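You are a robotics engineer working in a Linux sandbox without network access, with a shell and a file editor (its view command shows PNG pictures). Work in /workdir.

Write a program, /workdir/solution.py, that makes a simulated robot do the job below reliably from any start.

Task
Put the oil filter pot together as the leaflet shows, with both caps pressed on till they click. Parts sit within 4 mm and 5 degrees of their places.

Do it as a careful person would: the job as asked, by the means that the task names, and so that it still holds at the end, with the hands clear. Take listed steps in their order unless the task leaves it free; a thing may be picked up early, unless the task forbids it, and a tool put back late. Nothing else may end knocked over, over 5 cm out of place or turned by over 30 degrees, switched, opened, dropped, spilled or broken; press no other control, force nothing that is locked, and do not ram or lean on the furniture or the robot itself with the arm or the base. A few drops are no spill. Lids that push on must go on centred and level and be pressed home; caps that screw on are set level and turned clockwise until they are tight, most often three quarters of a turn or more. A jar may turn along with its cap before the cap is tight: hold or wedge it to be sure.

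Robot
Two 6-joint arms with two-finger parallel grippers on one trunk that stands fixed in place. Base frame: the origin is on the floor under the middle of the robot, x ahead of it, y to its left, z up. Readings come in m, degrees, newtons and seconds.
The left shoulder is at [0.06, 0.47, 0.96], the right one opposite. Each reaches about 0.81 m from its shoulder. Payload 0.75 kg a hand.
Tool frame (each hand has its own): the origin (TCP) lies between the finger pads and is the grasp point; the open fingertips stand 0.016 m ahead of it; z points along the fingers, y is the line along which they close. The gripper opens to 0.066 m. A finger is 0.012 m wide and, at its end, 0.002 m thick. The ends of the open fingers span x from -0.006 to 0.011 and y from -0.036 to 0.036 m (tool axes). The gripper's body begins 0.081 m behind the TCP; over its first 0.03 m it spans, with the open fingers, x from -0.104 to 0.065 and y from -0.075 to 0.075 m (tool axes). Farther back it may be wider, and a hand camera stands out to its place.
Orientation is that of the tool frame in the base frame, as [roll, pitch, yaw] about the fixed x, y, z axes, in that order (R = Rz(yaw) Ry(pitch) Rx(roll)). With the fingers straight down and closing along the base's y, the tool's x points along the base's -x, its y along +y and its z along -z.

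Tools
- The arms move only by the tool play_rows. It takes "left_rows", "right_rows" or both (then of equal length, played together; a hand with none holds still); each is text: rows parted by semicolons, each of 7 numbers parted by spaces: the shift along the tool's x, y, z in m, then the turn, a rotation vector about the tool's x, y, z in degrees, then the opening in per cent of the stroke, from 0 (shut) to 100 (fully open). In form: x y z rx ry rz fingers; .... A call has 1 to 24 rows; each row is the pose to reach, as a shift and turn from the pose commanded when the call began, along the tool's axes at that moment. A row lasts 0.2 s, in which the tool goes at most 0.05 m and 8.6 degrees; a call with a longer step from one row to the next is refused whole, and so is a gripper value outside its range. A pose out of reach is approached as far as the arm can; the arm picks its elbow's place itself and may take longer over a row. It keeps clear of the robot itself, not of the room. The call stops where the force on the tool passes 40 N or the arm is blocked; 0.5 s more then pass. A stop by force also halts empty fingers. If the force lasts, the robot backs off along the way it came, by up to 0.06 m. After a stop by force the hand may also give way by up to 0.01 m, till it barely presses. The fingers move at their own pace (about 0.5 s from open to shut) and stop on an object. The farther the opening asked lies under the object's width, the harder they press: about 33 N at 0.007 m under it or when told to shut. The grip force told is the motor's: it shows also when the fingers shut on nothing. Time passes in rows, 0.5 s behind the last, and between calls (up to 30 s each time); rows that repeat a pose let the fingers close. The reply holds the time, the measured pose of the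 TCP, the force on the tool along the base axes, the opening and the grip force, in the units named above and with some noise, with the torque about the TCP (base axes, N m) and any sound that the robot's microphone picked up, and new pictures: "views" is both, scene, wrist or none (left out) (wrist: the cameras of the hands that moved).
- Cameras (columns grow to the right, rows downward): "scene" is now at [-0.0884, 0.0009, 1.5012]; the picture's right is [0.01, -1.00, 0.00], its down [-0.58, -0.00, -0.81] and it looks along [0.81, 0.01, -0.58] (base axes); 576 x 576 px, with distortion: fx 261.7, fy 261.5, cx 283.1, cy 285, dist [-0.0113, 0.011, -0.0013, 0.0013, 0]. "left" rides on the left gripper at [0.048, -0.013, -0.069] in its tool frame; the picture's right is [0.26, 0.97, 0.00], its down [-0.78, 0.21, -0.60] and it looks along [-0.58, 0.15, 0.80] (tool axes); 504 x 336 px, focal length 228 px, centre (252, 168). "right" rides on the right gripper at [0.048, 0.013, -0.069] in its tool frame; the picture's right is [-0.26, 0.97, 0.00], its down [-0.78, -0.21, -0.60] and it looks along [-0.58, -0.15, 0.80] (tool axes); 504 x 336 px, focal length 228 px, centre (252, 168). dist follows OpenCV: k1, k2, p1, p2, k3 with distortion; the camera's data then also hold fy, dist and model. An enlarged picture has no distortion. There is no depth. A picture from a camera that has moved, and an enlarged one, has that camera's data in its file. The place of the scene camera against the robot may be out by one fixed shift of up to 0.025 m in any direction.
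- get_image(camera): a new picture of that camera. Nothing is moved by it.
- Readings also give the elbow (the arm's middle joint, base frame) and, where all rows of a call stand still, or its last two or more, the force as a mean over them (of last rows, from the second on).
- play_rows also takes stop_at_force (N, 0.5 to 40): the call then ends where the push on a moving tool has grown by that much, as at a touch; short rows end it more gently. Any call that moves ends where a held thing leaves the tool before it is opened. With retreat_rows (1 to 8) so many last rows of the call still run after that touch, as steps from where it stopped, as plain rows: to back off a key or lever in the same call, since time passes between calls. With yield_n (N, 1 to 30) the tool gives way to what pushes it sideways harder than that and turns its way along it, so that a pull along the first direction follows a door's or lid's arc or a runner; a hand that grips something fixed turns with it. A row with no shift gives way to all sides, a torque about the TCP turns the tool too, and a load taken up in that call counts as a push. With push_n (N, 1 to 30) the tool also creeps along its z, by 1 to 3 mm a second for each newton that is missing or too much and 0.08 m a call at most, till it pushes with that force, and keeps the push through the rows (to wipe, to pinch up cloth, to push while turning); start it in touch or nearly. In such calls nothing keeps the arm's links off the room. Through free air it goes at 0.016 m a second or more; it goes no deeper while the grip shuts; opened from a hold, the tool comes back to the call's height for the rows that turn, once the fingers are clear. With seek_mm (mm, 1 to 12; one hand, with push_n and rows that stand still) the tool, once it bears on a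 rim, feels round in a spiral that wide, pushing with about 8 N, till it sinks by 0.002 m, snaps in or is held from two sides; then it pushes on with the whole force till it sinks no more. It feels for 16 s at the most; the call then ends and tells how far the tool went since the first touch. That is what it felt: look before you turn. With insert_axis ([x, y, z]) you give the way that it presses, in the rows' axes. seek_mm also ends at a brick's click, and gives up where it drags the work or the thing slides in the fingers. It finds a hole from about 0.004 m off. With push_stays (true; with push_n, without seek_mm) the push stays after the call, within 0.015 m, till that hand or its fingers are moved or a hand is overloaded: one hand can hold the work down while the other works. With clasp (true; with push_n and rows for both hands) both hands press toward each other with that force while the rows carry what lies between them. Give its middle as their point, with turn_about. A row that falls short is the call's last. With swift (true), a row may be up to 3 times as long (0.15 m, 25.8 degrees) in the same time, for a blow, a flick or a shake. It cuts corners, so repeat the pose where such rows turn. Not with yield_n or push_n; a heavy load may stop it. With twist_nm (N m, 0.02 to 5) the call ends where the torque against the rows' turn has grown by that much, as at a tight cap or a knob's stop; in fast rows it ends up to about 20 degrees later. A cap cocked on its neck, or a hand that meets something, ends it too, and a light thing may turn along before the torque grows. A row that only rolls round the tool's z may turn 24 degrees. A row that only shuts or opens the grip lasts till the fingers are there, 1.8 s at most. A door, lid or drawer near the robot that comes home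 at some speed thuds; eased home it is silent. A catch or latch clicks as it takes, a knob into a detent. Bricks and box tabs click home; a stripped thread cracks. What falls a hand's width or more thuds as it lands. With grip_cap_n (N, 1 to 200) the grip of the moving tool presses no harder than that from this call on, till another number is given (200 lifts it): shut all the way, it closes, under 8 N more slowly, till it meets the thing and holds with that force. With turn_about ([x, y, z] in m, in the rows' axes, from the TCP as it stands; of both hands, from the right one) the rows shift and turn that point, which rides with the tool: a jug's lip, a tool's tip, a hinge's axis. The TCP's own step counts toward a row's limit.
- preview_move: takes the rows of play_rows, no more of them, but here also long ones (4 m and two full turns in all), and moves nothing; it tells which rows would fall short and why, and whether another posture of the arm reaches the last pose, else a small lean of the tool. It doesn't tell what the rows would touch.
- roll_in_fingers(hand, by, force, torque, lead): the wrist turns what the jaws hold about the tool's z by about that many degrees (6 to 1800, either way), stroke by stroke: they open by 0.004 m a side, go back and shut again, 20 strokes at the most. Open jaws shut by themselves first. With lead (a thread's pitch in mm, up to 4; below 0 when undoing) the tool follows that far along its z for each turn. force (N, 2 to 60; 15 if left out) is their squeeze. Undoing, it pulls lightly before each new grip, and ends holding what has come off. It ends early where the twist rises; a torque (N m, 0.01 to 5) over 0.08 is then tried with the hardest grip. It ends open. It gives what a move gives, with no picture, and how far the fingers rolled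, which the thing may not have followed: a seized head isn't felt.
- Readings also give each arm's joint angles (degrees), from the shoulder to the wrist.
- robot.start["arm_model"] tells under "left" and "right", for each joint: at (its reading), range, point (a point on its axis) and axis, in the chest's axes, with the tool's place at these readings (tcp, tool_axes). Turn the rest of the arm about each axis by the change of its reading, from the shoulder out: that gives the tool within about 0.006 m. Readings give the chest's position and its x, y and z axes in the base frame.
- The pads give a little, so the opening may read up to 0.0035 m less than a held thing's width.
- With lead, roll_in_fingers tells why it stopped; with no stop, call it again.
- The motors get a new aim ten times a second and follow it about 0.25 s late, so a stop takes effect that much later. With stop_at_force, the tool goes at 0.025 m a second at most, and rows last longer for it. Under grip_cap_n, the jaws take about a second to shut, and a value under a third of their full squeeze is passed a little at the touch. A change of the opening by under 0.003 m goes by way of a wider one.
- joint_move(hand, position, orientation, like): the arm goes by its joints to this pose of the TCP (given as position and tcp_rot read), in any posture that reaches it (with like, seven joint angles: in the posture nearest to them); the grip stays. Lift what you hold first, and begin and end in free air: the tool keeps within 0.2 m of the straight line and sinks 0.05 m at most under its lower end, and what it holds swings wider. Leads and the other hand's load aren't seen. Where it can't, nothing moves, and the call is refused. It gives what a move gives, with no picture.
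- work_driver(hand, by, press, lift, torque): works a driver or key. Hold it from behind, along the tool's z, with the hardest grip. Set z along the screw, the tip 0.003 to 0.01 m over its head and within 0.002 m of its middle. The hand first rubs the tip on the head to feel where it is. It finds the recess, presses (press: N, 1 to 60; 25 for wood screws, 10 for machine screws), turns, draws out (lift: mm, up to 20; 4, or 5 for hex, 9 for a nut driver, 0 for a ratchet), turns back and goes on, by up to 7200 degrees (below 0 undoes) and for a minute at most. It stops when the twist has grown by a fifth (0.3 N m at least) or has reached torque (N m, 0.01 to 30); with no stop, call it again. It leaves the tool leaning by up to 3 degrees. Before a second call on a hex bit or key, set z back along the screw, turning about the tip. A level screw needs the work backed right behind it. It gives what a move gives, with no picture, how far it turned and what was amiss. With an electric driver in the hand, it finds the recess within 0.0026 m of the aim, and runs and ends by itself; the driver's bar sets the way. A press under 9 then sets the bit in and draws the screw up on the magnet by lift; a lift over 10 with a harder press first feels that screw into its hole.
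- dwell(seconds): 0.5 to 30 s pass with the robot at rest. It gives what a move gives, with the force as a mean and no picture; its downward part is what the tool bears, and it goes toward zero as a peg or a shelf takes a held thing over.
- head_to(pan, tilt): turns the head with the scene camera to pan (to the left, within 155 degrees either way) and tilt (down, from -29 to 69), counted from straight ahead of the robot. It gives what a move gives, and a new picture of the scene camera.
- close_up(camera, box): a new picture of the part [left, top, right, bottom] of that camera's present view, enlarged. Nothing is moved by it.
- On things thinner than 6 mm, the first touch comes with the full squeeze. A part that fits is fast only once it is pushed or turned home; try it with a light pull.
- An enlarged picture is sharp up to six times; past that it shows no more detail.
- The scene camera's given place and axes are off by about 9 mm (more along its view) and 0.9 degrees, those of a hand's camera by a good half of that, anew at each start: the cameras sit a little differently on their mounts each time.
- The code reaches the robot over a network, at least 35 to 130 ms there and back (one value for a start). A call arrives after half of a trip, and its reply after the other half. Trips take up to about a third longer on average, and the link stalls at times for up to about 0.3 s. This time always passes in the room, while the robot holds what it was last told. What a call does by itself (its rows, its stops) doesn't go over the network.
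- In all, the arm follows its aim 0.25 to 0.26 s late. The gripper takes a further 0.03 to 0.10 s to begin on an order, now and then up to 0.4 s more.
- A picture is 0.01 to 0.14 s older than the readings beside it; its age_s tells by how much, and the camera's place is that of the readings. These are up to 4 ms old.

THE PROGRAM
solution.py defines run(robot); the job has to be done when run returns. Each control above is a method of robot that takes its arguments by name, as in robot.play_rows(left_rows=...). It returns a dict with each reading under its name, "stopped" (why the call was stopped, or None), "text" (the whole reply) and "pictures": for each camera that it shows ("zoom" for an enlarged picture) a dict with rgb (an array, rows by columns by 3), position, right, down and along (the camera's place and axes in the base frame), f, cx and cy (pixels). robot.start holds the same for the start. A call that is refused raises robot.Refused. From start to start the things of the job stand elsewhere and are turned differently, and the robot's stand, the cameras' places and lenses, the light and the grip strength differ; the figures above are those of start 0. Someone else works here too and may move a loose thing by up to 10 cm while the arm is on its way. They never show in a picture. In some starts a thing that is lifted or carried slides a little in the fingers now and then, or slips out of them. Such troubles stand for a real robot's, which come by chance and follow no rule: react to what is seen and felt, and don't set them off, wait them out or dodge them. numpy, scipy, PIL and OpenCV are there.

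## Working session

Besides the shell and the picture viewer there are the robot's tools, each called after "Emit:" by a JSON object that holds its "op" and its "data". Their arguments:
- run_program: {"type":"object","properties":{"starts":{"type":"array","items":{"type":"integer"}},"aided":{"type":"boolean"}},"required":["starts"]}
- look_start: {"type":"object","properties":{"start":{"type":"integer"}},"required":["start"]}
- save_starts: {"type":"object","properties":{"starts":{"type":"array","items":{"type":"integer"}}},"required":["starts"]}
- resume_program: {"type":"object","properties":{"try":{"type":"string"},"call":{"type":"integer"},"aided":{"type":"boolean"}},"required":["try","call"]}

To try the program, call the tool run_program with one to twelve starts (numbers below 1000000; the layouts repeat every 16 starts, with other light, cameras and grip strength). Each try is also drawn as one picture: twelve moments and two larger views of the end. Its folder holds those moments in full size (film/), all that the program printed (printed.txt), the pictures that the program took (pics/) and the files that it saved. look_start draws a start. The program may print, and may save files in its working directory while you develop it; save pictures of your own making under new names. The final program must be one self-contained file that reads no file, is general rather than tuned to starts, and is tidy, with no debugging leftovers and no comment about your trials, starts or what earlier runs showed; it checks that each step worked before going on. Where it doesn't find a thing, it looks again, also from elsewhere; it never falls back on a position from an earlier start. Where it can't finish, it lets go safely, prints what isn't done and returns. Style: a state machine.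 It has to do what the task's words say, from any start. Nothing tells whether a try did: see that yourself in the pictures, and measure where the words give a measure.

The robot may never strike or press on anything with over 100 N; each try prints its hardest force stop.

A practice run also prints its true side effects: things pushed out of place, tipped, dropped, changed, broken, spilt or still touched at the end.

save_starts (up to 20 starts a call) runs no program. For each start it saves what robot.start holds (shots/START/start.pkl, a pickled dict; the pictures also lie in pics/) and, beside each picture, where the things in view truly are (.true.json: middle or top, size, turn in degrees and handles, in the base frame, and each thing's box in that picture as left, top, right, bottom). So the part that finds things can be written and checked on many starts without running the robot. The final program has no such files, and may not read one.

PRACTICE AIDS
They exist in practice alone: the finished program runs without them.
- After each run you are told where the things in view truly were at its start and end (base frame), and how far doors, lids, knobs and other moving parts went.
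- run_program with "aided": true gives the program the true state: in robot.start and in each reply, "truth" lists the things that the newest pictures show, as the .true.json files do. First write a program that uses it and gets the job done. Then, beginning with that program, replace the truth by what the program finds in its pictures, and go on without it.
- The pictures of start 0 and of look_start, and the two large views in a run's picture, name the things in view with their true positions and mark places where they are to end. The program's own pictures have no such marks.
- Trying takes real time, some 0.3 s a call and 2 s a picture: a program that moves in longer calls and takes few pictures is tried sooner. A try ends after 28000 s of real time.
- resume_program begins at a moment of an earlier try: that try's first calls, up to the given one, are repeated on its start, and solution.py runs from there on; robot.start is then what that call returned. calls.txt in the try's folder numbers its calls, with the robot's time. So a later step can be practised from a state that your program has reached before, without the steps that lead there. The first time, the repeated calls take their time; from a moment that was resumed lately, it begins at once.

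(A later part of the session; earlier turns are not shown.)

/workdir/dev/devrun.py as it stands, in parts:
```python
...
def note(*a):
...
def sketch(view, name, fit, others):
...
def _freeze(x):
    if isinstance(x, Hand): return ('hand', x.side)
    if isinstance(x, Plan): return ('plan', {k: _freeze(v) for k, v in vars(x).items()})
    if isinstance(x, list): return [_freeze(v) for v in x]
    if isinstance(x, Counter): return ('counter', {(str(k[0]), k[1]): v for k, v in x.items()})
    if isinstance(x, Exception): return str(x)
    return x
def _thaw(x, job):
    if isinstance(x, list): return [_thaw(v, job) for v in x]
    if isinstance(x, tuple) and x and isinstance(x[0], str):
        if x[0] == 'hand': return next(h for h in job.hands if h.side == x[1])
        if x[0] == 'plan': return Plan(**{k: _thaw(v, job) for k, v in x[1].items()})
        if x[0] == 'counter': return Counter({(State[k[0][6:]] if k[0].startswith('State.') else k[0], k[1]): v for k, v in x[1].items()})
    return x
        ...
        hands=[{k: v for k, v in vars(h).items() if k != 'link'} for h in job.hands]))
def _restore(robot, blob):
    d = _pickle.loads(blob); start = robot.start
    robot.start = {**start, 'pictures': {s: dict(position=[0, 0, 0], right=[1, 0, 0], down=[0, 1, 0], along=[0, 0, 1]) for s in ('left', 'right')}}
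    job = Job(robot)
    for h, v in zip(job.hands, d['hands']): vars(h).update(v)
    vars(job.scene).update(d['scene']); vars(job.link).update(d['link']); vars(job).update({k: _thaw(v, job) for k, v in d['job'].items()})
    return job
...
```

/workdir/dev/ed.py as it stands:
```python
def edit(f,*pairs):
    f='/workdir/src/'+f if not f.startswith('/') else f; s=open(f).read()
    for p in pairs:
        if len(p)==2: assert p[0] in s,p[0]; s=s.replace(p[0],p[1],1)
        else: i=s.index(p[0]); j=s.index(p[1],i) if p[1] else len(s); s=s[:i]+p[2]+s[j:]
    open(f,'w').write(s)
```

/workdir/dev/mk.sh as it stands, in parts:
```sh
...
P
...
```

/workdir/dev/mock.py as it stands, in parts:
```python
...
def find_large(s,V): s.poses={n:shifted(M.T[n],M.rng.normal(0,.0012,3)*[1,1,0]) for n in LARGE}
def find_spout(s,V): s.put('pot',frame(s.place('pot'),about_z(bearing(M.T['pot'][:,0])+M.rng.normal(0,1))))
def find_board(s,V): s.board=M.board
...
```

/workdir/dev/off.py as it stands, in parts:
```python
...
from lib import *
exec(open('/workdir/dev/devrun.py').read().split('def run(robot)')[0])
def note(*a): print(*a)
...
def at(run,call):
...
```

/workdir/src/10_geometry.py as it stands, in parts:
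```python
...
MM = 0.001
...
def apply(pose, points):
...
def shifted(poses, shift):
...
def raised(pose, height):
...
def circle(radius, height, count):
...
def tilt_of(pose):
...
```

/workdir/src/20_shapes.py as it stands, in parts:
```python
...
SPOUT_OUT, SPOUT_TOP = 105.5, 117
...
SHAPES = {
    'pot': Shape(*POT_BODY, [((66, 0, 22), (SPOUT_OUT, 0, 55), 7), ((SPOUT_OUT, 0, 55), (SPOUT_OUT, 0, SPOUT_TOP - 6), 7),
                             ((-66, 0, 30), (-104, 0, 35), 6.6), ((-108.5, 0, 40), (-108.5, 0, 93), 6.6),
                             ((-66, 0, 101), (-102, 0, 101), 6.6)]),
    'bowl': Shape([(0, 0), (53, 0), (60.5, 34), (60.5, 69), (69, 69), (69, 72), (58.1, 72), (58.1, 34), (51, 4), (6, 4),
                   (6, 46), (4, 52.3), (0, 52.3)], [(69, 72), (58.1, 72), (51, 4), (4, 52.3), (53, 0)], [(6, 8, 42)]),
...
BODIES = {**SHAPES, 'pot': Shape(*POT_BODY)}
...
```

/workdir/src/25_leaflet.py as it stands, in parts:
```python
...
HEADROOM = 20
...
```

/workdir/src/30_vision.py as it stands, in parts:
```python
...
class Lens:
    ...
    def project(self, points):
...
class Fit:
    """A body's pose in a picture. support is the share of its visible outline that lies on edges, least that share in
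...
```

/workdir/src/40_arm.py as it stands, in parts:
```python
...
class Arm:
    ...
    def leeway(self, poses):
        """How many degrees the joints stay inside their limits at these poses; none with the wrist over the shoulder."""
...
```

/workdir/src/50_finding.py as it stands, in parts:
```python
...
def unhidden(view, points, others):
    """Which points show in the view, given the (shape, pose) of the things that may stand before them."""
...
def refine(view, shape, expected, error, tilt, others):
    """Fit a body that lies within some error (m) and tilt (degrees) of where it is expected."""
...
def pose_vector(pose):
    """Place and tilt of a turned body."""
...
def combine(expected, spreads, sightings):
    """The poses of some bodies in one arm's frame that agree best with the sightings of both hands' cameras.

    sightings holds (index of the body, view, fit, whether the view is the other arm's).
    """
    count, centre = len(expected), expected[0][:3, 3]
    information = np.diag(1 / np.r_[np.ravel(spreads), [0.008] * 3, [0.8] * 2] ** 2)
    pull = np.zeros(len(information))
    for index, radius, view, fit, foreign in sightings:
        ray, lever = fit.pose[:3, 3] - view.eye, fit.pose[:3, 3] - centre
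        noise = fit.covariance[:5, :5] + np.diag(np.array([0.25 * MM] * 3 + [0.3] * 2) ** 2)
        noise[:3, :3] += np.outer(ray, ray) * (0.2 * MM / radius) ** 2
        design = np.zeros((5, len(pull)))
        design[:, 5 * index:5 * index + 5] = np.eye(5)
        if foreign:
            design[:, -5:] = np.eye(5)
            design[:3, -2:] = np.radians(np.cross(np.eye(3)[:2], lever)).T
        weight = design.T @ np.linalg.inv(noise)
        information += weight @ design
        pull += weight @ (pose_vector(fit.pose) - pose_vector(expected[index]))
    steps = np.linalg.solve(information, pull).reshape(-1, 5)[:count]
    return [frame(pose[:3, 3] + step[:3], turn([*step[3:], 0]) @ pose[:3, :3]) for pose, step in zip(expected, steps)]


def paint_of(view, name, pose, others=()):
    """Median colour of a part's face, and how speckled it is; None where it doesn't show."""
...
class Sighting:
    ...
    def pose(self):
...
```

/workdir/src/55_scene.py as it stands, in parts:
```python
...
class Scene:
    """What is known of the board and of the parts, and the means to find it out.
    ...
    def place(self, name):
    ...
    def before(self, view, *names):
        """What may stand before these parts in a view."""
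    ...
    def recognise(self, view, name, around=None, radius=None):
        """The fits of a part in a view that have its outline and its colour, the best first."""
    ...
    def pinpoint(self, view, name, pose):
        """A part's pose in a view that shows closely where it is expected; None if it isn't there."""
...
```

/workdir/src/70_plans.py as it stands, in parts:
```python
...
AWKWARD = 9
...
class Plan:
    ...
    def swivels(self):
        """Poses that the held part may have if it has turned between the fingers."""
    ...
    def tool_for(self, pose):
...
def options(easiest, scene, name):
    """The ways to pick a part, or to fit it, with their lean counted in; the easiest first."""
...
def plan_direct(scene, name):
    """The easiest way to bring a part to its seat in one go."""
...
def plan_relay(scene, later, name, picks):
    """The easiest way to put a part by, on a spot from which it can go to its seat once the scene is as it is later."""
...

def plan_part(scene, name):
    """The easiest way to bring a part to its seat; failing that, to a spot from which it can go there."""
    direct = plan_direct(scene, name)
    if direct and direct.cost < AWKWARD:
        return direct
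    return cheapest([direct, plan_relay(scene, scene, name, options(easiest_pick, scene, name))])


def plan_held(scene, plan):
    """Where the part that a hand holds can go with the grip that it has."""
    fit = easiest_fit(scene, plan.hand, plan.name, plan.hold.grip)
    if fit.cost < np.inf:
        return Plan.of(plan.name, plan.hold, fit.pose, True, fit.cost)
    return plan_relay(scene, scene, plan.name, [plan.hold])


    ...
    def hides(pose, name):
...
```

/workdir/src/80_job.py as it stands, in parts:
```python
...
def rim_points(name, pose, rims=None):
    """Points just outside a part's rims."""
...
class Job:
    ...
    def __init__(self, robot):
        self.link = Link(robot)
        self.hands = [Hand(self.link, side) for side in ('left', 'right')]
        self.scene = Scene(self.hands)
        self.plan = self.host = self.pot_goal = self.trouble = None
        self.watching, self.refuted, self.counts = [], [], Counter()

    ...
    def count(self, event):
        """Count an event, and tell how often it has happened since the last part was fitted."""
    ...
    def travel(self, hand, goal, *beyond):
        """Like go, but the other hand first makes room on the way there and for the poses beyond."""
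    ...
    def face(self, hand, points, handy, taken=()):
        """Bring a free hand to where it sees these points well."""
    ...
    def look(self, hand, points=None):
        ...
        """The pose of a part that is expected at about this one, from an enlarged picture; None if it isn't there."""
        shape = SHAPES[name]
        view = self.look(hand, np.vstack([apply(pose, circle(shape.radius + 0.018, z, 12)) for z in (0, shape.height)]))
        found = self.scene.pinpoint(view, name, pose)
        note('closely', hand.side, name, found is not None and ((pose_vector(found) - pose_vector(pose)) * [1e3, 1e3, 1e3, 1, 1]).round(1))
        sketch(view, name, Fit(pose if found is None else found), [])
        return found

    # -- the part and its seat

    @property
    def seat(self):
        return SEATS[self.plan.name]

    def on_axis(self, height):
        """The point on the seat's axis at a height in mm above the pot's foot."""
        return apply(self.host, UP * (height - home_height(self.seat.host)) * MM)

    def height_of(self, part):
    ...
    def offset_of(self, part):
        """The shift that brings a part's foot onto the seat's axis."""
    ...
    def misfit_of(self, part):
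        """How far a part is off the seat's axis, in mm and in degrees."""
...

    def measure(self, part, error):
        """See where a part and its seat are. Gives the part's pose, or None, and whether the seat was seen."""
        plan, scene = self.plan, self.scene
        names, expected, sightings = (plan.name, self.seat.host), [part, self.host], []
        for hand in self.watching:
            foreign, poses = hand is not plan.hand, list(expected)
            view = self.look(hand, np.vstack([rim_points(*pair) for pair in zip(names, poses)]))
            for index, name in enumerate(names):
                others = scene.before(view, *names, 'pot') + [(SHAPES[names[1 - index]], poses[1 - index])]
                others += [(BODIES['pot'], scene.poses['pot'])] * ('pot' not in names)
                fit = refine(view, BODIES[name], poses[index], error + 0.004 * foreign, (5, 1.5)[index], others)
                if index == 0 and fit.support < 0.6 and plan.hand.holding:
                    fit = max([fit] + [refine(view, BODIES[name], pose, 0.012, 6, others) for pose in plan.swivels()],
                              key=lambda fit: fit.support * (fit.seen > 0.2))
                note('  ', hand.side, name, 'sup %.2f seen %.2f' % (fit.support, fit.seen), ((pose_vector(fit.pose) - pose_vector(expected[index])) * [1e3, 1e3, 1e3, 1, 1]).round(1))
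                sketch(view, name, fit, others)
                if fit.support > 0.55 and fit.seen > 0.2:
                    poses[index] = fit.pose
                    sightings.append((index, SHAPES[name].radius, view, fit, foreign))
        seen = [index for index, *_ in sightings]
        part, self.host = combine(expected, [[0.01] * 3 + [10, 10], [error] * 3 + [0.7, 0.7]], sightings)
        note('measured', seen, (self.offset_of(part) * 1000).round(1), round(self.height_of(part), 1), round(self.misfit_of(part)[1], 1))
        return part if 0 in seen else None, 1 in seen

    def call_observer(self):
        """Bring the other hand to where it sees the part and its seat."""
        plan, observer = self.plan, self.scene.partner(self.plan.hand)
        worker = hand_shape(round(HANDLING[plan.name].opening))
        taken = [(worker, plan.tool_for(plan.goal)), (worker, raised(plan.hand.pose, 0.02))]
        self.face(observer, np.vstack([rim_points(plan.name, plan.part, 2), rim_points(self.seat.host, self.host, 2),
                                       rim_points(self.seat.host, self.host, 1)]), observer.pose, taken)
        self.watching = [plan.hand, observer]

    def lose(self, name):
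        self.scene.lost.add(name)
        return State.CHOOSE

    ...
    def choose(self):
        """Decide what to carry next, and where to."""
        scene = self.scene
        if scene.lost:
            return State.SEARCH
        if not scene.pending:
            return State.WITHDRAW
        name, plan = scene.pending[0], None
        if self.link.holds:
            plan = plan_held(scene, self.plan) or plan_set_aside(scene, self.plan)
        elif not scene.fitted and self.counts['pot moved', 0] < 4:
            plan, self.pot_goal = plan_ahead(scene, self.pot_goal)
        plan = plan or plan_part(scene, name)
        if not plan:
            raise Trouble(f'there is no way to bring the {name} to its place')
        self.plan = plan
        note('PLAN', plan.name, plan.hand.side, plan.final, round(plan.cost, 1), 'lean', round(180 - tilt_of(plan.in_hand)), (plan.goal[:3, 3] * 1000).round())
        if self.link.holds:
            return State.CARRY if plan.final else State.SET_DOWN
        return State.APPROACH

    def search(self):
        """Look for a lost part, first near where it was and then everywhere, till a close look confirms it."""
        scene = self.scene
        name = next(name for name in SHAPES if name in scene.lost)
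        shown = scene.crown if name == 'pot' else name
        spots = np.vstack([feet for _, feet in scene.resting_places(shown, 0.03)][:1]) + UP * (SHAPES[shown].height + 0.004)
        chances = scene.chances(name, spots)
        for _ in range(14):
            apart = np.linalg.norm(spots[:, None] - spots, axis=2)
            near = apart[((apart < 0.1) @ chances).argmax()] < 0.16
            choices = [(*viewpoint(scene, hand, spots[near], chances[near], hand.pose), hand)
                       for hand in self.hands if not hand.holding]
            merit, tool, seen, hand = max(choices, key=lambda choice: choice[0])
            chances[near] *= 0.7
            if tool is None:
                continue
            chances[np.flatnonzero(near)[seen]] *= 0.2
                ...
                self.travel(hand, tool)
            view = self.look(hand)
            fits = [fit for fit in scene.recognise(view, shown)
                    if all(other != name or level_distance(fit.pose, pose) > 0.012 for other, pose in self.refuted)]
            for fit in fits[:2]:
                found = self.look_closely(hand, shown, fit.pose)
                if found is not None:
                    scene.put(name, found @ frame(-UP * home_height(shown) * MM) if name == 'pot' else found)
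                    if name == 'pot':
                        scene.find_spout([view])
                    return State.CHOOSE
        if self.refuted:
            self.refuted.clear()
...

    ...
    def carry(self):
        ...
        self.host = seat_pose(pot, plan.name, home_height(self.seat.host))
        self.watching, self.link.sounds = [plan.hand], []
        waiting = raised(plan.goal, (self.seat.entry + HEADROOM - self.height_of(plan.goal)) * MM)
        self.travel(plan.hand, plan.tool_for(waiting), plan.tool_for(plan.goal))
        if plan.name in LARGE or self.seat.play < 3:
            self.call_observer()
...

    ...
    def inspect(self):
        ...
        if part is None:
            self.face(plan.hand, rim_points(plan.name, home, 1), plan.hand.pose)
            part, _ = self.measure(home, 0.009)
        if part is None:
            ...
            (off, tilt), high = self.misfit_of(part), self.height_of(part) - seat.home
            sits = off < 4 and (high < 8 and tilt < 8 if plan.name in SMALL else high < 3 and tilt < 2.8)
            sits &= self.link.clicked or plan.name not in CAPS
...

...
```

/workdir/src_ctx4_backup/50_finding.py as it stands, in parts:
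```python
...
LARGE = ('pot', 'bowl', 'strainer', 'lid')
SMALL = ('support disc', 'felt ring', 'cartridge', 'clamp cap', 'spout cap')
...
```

```bash
cd /workdir/dev; export OMP_NUM_THREADS=1 OPENBLAS_NUM_THREADS=1; python3 - <<'E'
from ed import edit
edit('80_job.py',
("""                    if name == 'pot':
                        scene.find_spout([view])
""","""                    if name == 'pot':
                        self.check_spout(hand, view)
"""),
("    # -- the part and its seat\n",'''    def check_spout(self, hand, view):
        """See how the pot is turned, from this view and from one that shows what it hides."""
        scene = self.scene
        around = apply(scene.poses['pot'], circle(SPOUT_OUT * MM, 0.09, 36))
        hidden = around[~unhidden(view, around, scene.before(view))]
        self.face(hand, np.vstack([around, hidden, hidden]), raised(hand.pose, 0.03))
        scene.find_spout([view, self.look(hand)], 0.05)

    # -- the part and its seat
'''),
("        for _ in range(14):\n","        for _ in range(6 if self.link.holds else 14):\n"),
("    def measure(self, part, error):","    def call_observer",'''    def measure(self, part, error):
        """See where a part and its seat are. Gives the part's pose, or None, and whether the seat was seen.

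        A hand that only looks on stands still, so what it saw of the seat holds when the part comes to hide that.
        """
        plan, scene = self.plan, self.scene
        names, expected, sightings = (plan.name, self.seat.host), [part, self.host], []
        for hand in self.watching:
            foreign, poses = hand is not plan.hand, [part, self.host]
            view = self.look(hand, np.vstack([rim_points(*pair) for pair in zip(names, poses)]))
            for index, name in enumerate(names):
                others = scene.before(view, *names, 'pot') + [(SHAPES[names[1 - index]], poses[1 - index])]
                others += [(BODIES['pot'], scene.poses['pot'])] * ('pot' not in names)
                fit = refine(view, BODIES[name], poses[index], error + 0.005 * foreign, (5, 1.5)[index], others)
                if index == 0 and fit.support < 0.6 and plan.hand.holding:
                    fit = max([fit] + [refine(view, BODIES[name], pose, 0.012, 6, others) for pose in plan.swivels()],
                              key=lambda fit: fit.support * (fit.seen > 0.2))
                note('  ', hand.side, name, 'sup %.2f %.2f seen %.2f' % (fit.support, fit.least, fit.seen), ((pose_vector(fit.pose) - pose_vector(expected[index])) * [1e3, 1e3, 1e3, 1, 1]).round(1))
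                sketch(view, name, fit, others)
                if fit.support < 0.55 or fit.least < 0.2 or fit.seen < 0.2:
                    continue
                sighting = index, SHAPES[name].radius, view.eye, fit, foreign
                if foreign and index:
                    self.seat_sighting = [sighting]
                    continue
                sightings.append(sighting)
                if foreign:
                    poses = [fit.pose, shifted(self.host, (fit.pose - part)[:3, 3])]
                elif not index:
                    part = poses[0] = fit.pose
        seen = [index for index, *_ in sightings + self.seat_sighting]
        part, self.host = combine(expected, [[0.01] * 3 + [10, 10], [error] * 3 + [0.7, 0.7]], sightings + self.seat_sighting)
        note('measured', seen, (self.offset_of(part) * 1000).round(1), round(self.height_of(part), 1), round(self.misfit_of(part)[1], 1))
        return part if 0 in seen else None, 1 in seen

'''),
("        self.watching = [plan.hand, observer]\n","        self.watching, self.seat_sighting = [plan.hand, observer], []\n"),
("self.watching, self.refuted, self.counts = [], [], Counter()","self.watching, self.seat_sighting, self.refuted, self.counts = [], [], [], Counter()"),
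("        self.watching, self.link.sounds = [plan.hand], []\n","        if plan.name in LARGE or self.seat.play < 3:","""        self.watching, self.seat_sighting, self.link.sounds = [plan.hand], [], []
        down = plan.tool_for(plan.goal)
        waiting = [raised(down, (self.seat.entry + HEADROOM + extra - self.height_of(plan.goal)) * MM) for extra in (12, 6, 0)]
        self.travel(plan.hand, next((tool for tool in waiting if plan.hand.leeway(tool) > 0), waiting[-1]), down)
"""),
("""            self.face(plan.hand, rim_points(plan.name, home, 1), plan.hand.pose)
""","""            self.watching, self.seat_sighting = [plan.hand], []
            self.face(plan.hand, rim_points(plan.name, home, 1), raised(plan.hand.pose, 0.05))
"""),
("sits = off < 4 and (high < 8 and tilt < 8 if plan.name in SMALL else high < 3 and tilt < 2.8)","sits = off < 4 and high < 8 and tilt < 8 if plan.name in SMALL else off < 8 and high < 2.8 and tilt < 2.2"))
edit('50_finding.py',("(index of the body, view, fit, whether the view is the other arm's)","(index of the body, its radius, the eye, the fit, whether that eye is the other arm's)"),
("    for index, radius, view, fit, foreign in sightings:\n        ray, lever = fit.pose[:3, 3] - view.eye,","    for index, radius, eye, fit, foreign in sightings:\n        ray, lever = fit.pose[:3, 3] - eye,"))
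edit('70_plans.py',("def plan_part(scene, name):","def plan_held",'''def plan_part(scene, name, content=AWKWARD):
    """The easiest way to bring a part to its seat; unless that is easy enough, to a spot from which it goes better."""
    direct = plan_direct(scene, name)
    if direct and direct.cost < content:
        return direct
    relay = plan_relay(scene, scene, name, options(easiest_pick, scene, name))
    return relay if relay and (not direct or relay.cost + 2.5 < direct.cost) else direct


'''))
edit('80_job.py',("plan = plan or plan_part(scene, name)","plan = plan or plan_part(scene, name, 5 if self.count('planned') < 4 else AWKWARD)"))
edit('/workdir/dev/mock.py',("def find_spout(s,V):","def find_spout(s,V,h=0):"))
edit('/workdir/dev/devrun.py',("def _restore(robot, blob):","def _restore(robot, blob):"))
E
(python3 mock.py 11 3:2 7:2 & python3 mock.py 6 5:2; wait); grep PLAN /tmp/mock11_0.txt /tmp/mock6_0.txt
```

```text
6 0 {} OK sim 289s calls 145 pics 58 cpu 8 worst 2.5 ('INSERT', 'clamp cap', 78) searches 0
11 0 {} OK sim 313s calls 154 pics 62 cpu 9 worst 4.0 ('RELEASE', 'support disc', 38) searches 0
3 2 {'support disc': 'move', 'spout cap': 'slip', 'strainer': 'move', 'pot': 'move2', 'after': 4} OK sim 337s calls 169 pics 80 cpu 13 worst 2.8 ('PRESS', 'spout cap', 162) searches 4
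5 2 {'lid': 'slide', 'clamp cap': 'slide', 'cartridge': 'move', 'pot': 'move2', 'after': 0} OK sim 338s calls 164 pics 74 cpu 20 worst 3.3 ('RELEASE', 'support disc', 65) searches 3
7 2 {'bowl': 'slide', 'felt ring': 'slide', 'support disc': 'slip', 'pot': 'move2', 'after': 5} OK sim 338s calls 165 pics 72 cpu 13 worst -1.5 ('CARRY', 'strainer', 118) searches 3
/tmp/mock11_0.txt:12 PLAN bowl left True 0.4 lean 10 [403. 118. 982.]
/tmp/mock11_0.txt:26 PLAN support disc left True 3.4 lean 5 [ 403.  119. 1012.]
/tmp/mock11_0.txt:40 PLAN felt ring left True 3.3 lean 5 [ 403.  119. 1012.]
/tmp/mock11_0.txt:55 PLAN cartridge left True 2.9 lean 5 [ 403.  119. 1010.]
/tmp/mock11_0.txt:70 PLAN clamp cap left True 0.7 lean 0 [ 403.  118. 1023.]
/tmp/mock11_0.txt:88 PLAN strainer left True 3.1 lean 35 [ 402.  118. 1040.]
/tmp/mock11_0.txt:105 PLAN lid right False 2.9 lean 0 [348. -61. 926.]
/tmp/mock11_0.txt:116 PLAN lid left True 2.1 lean 20 [ 403.  118. 1049.]
/tmp/mock11_0.txt:133 PLAN spout cap left True 1.0 lean 0 [ 405.  223. 1028.]
/tmp/mock6_0.txt:12 PLAN bowl left True 1.5 lean 20 [467. 124. 982.]
/tmp/mock6_0.txt:26 PLAN support disc left True 4.2 lean 15 [ 467.  124. 1022.]
/tmp/mock6_0.txt:40 PLAN felt ring left True 3.7 lean 15 [ 467.  124. 1022.]
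/tmp/mock6_0.txt:53 PLAN cartridge left True 3.3 lean 15 [ 467.  124. 1020.]
/tmp/mock6_0.txt:66 PLAN clamp cap left True 1.3 lean 20 [ 467.  124. 1023.]
/tmp/mock6_0.txt:84 PLAN strainer left True 4.5 lean 40 [ 467.  124. 1040.]
/tmp/mock6_0.txt:99 PLAN lid right False 3.5 lean 10 [415. -57. 926.]
/tmp/mock6_0.txt:110 PLAN lid left True 2.3 lean 30 [ 467.  124. 1049.]
/tmp/mock6_0.txt:126 PLAN spout cap left True 0.6 lean 0 [ 466.  230. 1028.]
```

```bash
cd /workdir/dev; ./mk.sh
```

```text
(no output)
```

Emit:
{"op": "run_program", "data": {"starts": [1]}}

```text
start 1: the program crashed; ended at 133 s after 67 calls; force stops 0; side effects: oil bowl is still touched; picture: runs/019_start1/film.png
truly, at the start (base frame, m): oil filter pot middle [0.46, 0.018, 0.988], turned -90.0 degrees; filter bowl middle [0.39, 0.444, 0.962], turned 106.0 degrees; support disc middle [0.36, 0.183, 0.93], turned -38.0 degrees; felt filter ring middle [0.53, 0.341, 0.931], turned -104.0 degrees; charcoal cartridge middle [0.539, 0.431, 0.935], turned -116.0 degrees; mesh strainer middle [0.42, -0.205, 0.941], turned -101.0 degrees; oil pot lid middle [0.44, -0.405, 0.951], turned -92.0 degrees; clamp cap middle [0.533, 0.211, 0.933], turned -34.0 degrees; spout cap middle [0.568, 0.133, 0.923], turned -140.0 degrees; oil pot leaflet middle [0.454, -0.705, 1.047], turned -90.0 degrees; oil pot board middle [0.445, 0.02, 0.92], turned -90.0 degrees; sheet of paper towel middle [0.655, -0.56, 0.914], its own corners [[0.58, -0.42, 0.914], [0.58, -0.7, 0.914], [0.73, -0.7, 0.914], [0.73, -0.42, 0.915]], 100% lying open
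truly, at the end (base frame, m): oil filter pot middle [0.407, 0.042, 0.988], turned -91.0 degrees; filter bowl middle [0.408, 0.043, 1.094], turned 54.0 degrees; support disc middle [0.36, 0.183, 0.93], turned -38.0 degrees; felt filter ring middle [0.53, 0.341, 0.931], turned -104.0 degrees; charcoal cartridge middle [0.539, 0.431, 0.935], turned -116.0 degrees; mesh strainer middle [0.42, -0.205, 0.941], turned -101.0 degrees; oil pot lid middle [0.44, -0.405, 0.951], turned -92.0 degrees; clamp cap middle [0.533, 0.211, 0.933], turned -34.0 degrees; oil pot board middle [0.445, 0.02, 0.92], turned -90.0 degrees; tongs middle [0.65, 0.145, 0.929], turned -86.0 degrees; skimmer middle [0.64, -0.2, 0.923], turned -92.0 degrees; utensil drawer middle [0.527, 0.282, 0.772], slid to 0.0 (shut 0.0, open 0.38); raw fish steak middle [0.777, -0.087, 0.933], turned -65.0 degrees; middle drawer middle [0.527, -0.214, 0.772], slid to 0.0 (shut 0.0, open 0.38)
truly, parts that move: utensil drawer slides from 0 (shut) to 380 (open) mm: 0 at the start, 0 to 0 on the way, 0 at the end; middle drawer slides from 0 (shut) to 380 (open) mm: 0 at the start, 0 to 0 on the way, 0 at the end
Traceback (most recent call last):
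  File "solution.py", line 2300, in run
    _rec.tag = state.name; _rec.snaps.append((len(_rec.log) - 1 + _first, state.name, _snap(job), {k: v for k, v in job.link.readings.items() if k != 'pictures'}))
                                                                                      ~~~~~^^^^^
  File "solution.py", line 2280, in _snap
    return _pickle.dumps(dict(job={k: _freeze(v) for k, v in vars(job).items() if k not in ('hands', 'scene', 'link')},
           ~~~~~~~~~~~~~^^^^^^^^^^^^^^^^^^^^^^^^^^^^^^^^^^^^^^^^^^^^^^^^^^^^^^^^^^^^^^^^^^^^^^^^^^^^^^^^^^^^^^^^^^^^^^^
_pickle.PicklingError: Can't pickle <class '<run_path>.Fit'>: import of module '<run_path>' failed
```

```bash
cd /workdir/dev; python3 - <<'E'
from ed import edit
edit('/workdir/dev/devrun.py',("    if isinstance(x, list): return [_freeze(v) for v in x]\n","    if isinstance(x, list): return [_freeze(v) for v in x]\n    if isinstance(x, Fit): return ('fit', vars(x))\n    if isinstance(x, tuple): return ('tuple', [_freeze(v) for v in x])\n"),
("        if x[0] == 'hand':","        if x[0] == 'fit': return Fit(**x[1])\n        if x[0] == 'tuple': return tuple(_thaw(v, job) for v in x[1])\n        if x[0] == 'hand':"))
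E
cut -c1-250 ../runs/019_start1/notes.txt | head -90; python3 sk.py 019 26 67 4 480
```

```text
0 == CALIBRATE 0s cpu 1
6 == SURVEY 27s cpu 1
25 spout 90 0.86 -0.1
25 votes support disc 2 1.13
25 votes felt ring 5 1.21
25 votes cartridge 9 0.66
25 votes clamp cap 2 1.46
25 votes spout cap 9 0.88
25 {'strainer': [423.0, -204.0, 926.0], 'pot': [463.0, 21.0, 926.0], 'bowl': [388.0, 443.0, 926.0], 'lid': [442.0, -403.0, 926.0], 'support disc': [361.0, 181.0, 928.0], 'felt ring': [531.0, 342.0, 929.0], 'cartridge': [538.0, 434.0, 926.0], 'clamp c
25 == CHOOSE 123s cpu 27
25 PLAN pot left False 2.1 lean 25 [408.  46. 926.]
25 == APPROACH 128s cpu 32
25 go left 1 3
28 closely left pot False
28 face left 0.82 1.0
28 go left 1 2
30 closely left pot [-5.8 -2.5 -0.9 -0.2  0.7]
30 go left 1 3
31 == GRASP 184s cpu 33
37 down False [-0.4  0.8  0.3] 0.0028 True
38 == SET_DOWN 206s cpu 33
38 go left 1 3
41 set down False [-2.6 -2.3  0.7] 0.0028
43 == CHOOSE 231s cpu 33
43 == SEARCH 231s cpu 33
43 search pot left 0.72 0.86 [0.44 0.03 1.05]
43 go left 1 21
45 search pot right 0.72 0.85 [0.44 0.02 1.05]
45 go right 1 3
48 closely right pot [-0.5 -0.4 -0.1 -0.   0.1]
48 face right 0.32 0.64
48 go left 1 3
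49 go right 1 21
51 spout 88 0.32 -0.01
51 == CHOOSE 269s cpu 38
51 PLAN bowl left True 3.8 lean 20 [409.  43. 982.]
51 == APPROACH 270s cpu 39
51 go left 1 9
53 closely left bowl [-0.8  0.9  1.9 -0.7 -0.3]
53 == GRASP 281s cpu 39
58 down False [-0.4  0.2 -1.5] 0.0112 True
59 == CARRY 298s cpu 39
59 go left 2 9
60 face right 0.41 0.73
60 go right 1 21
61 == ALIGN 313s cpu 39
62    left bowl sup 0.88 0.85 seen 0.35 [-0.1 -0.1 -0.5 -0.2 -0. ]
62    left pot sup 0.00 0.00 seen 0.00 [0. 0. 0. 0. 0.]
63    right bowl sup 0.77 0.70 seen 0.75 [3.5 1.4 2.1 0.3 0.1]
63    right pot sup 0.75 0.66 seen 0.63 [-1.   0.   1.2 -0.2  0.4]
63 measured [0, 0, 1] [-7.3  1.9  0. ] 146.5 1.3
66    left bowl sup 0.85 0.82 seen 0.35 [ 0.2  0.1  0.2 -0.2 -0. ]
66    left pot sup 0.00 0.00 seen 0.00 [0. 0. 0. 0. 0.]
67    right bowl sup 0.78 0.68 seen 0.75 [3.6 1.3 2.7 0.3 0.1]
67    right pot sup 0.73 0.66 seen 0.60 [2.9 2.2 2.8 0.2 0.2]
67 measured [0, 0, 1] [-0.2  1.  -0. ] 132.0 0.2
67 Traceback (most recent call last):
  File "solution.py", line 2300, in run
    _rec.tag = state.name; _rec.snaps.append((len(_rec.log) - 1 + _first, state.name, _snap(job), {k: v for k, v in job.link.readings.items() if k != 'pictures'}))
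                                                                                      ~~~~~^^^^^
  File "solution.py", line 2280, in _snap
    return _pickle.dumps(dict(job={k: _freeze(v) for k, v in vars(job).items() if k not in ('hands', 'scene', 'link')},
           ~~~~~~~~~~~~~^^^^^^^^^^^^^^^^^^^^^^^^^^^^^^^^^^^^^^^^^^^^^^^^^^^^^^^^^^^^^^^^^^^^^^^^^^^^^^^^^^^^^^^^^^^^^^^
        scene={k: v for k, v in vars(job.scene).items() if k not in ('hands', 'surveyed')}, link=dict(sounds=job.link.sounds, holds=job.link.holds),
        ^^^^^^^^^^^^^^^^^^^^^^^^^^^^^^^^^^^^^^^^^^^^^^^^^^^^^^^^^^^^^^^^^^^^^^^^^^^^^^^^^^^^^^^^^^^^^^^^^^^^^^^^^^^^^^^^^^^^^^^^^^^^^^^^^^^^^^^^^^^^
        hands=[{k: v for k, v in vars(h).items() if k != 'link'} for h in job.hands]))
        ^^^^^^^^^^^^^^^^^^^^^^^^^^^^^^^^^^^^^^^^^^^^^^^^^^^^^^^^^^^^^^^^^^^^^^^^^^^^^^
_pickle.PicklingError: Can't pickle <class '<run_path>.Fit'>: import of module '<run_path>' failed

11
```

View /tmp/a.png

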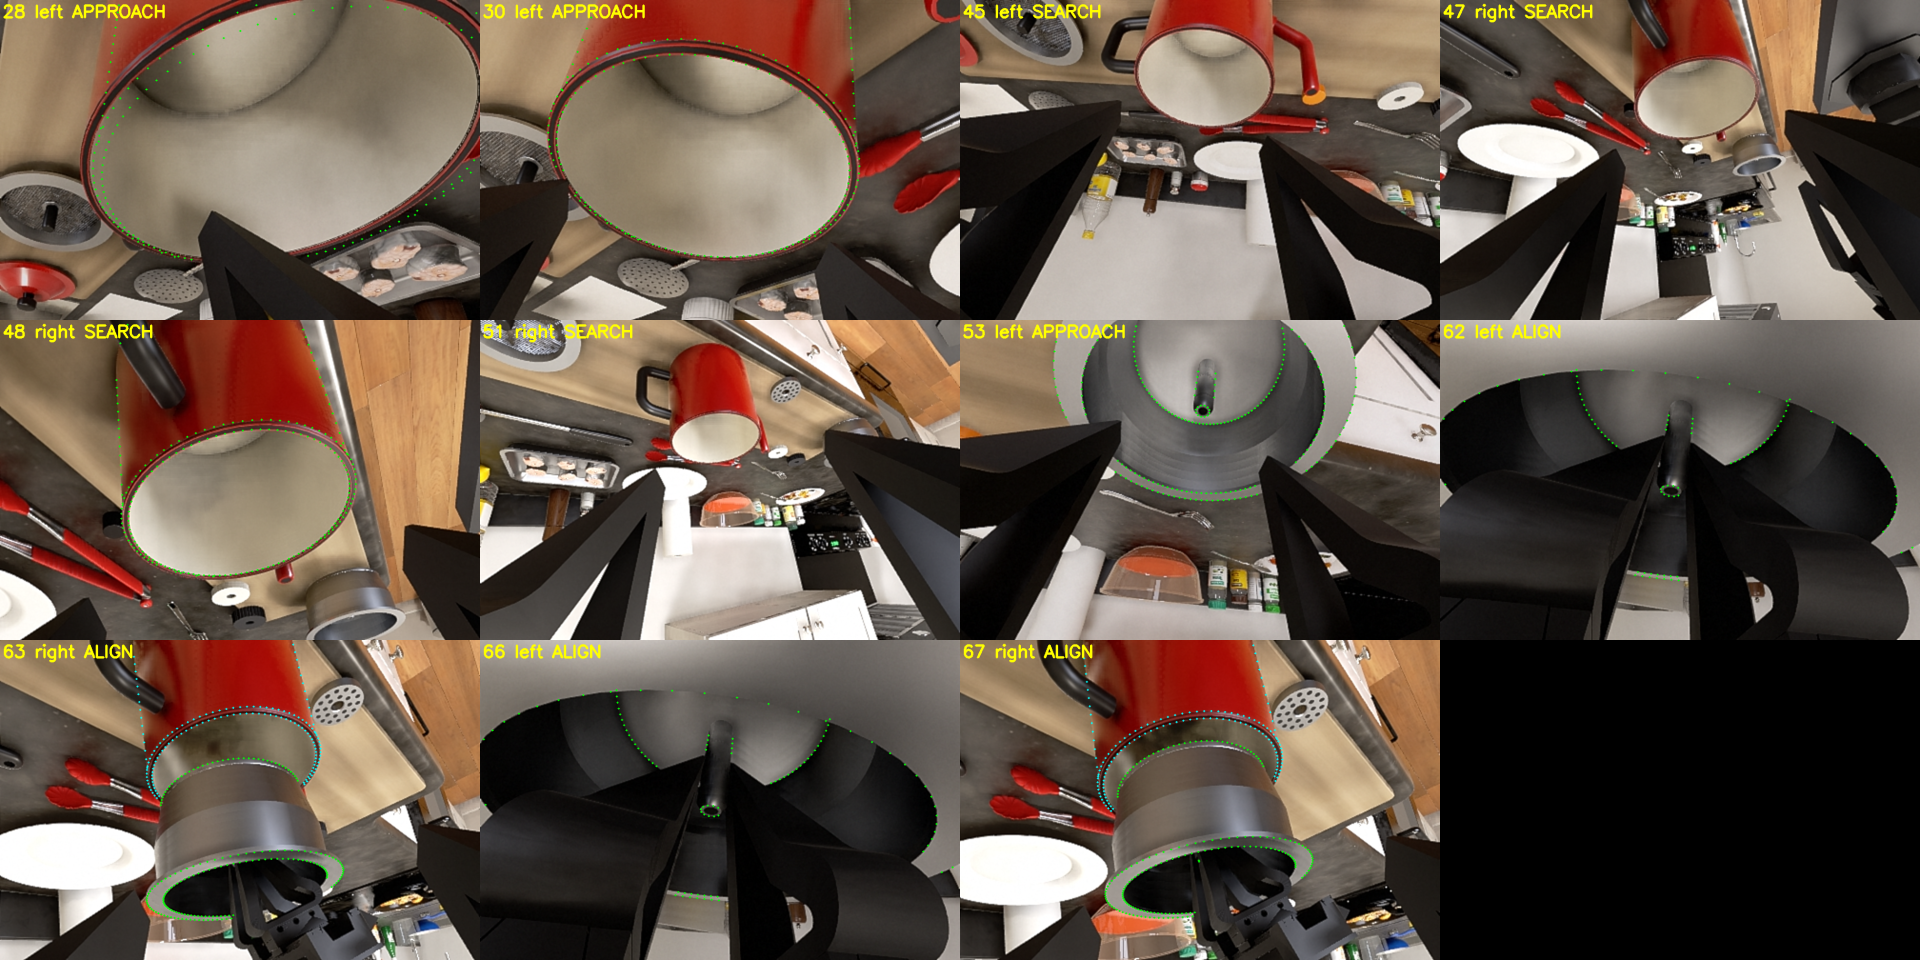

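```bash
cd /workdir/dev; export OMP_NUM_THREADS=1 OPENBLAS_NUM_THREADS=1; cat > why.py <<'E'
# why.py RUN CALL NAME [near]: why a part was or wasn't recognised
from off import *
job,v=at(sys.argv[1],int(sys.argv[2])); S=job.scene; n=sys.argv[3]
old=Scene.accepts
def acc(s,view,name,fit):
    p=paint_of(view,name,fit.pose,s.before(view,name)); r=old(s,view,name,fit)
    print('  ',fit.pose[:3,3].round(3),round(tilt_of(fit.pose),1),view.project(fit.pose[:3,3]).round(),'%.2f %.2f %.2f'%(fit.support,fit.least,fit.seen),p and ((p[0]/s.wood[view.hand.side]).round(2),round(p[1],2)),r); return r
Scene.accepts=acc
print(S.place(n) if n in S.poses else None)
if len(sys.argv)>4: print(S.pinpoint(v,n,S.poses[n]))
else: S.recognise(v,n)
E
python3 why.py 019 28 pot near; python3 why.py 019 45 pot; python3 why.py 018 317 "spout cap" | tail -3
```

```text
[0.46342447 0.02073213 0.926     ]
   [0.456 0.022 0.925] 1.2 [236.   9.] 0.58 0.50 0.64 None False
   [0.458 0.017 0.926] 1.1 [232.  20.] 0.61 0.59 0.65 (array([0.99, 0.89, 0.89]), 0.08) False
None
[0.40702888 0.04032464 0.926     ]
   [0.403 0.04  0.925] 0.3 [268.  10.] 0.58 0.51 0.86 (array([0.91, 0.73, 0.71]), 0.22) False
   [ 0.701 -0.021  0.912] 2.2 [239. 135.] 0.22 0.11 1.00 (array([1.39, 1.5 , 1.78]), 0.35) False
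   [ 0.553 -0.079  0.927] 0.4 [198.  95.] 0.26 0.12 0.70 (array([0.37, 0.39, 0.44]), 0.38) False
   [ 0.651 -0.134  0.915] 0.6 [187. 120.] 0.33 0.13 0.64 (array([0.51, 0.53, 0.63]), 0.27) False
   [0.605 0.084 0.916] 4.5 [287. 116.] 0.32 0.22 0.74 (array([0.7 , 0.43, 0.49]), 0.18) False
   [0.592 0.353 0.915] 2.2 [269. 126.] 0.23 0.16 1.00 (array([0.63, 0.16, 0.16]), 0.24) False
   [0.596 0.356 0.915] 1.3 [280. 134.] 0.27 0.16 1.00 (array([1.22, 0.39, 0.4 ]), 0.1) False
   [0.579 0.331 0.914] 3.8 [196.  98.] 0.31 0.23 0.71 (array([1.34, 0.4 , 0.44]), 0.04) False
```

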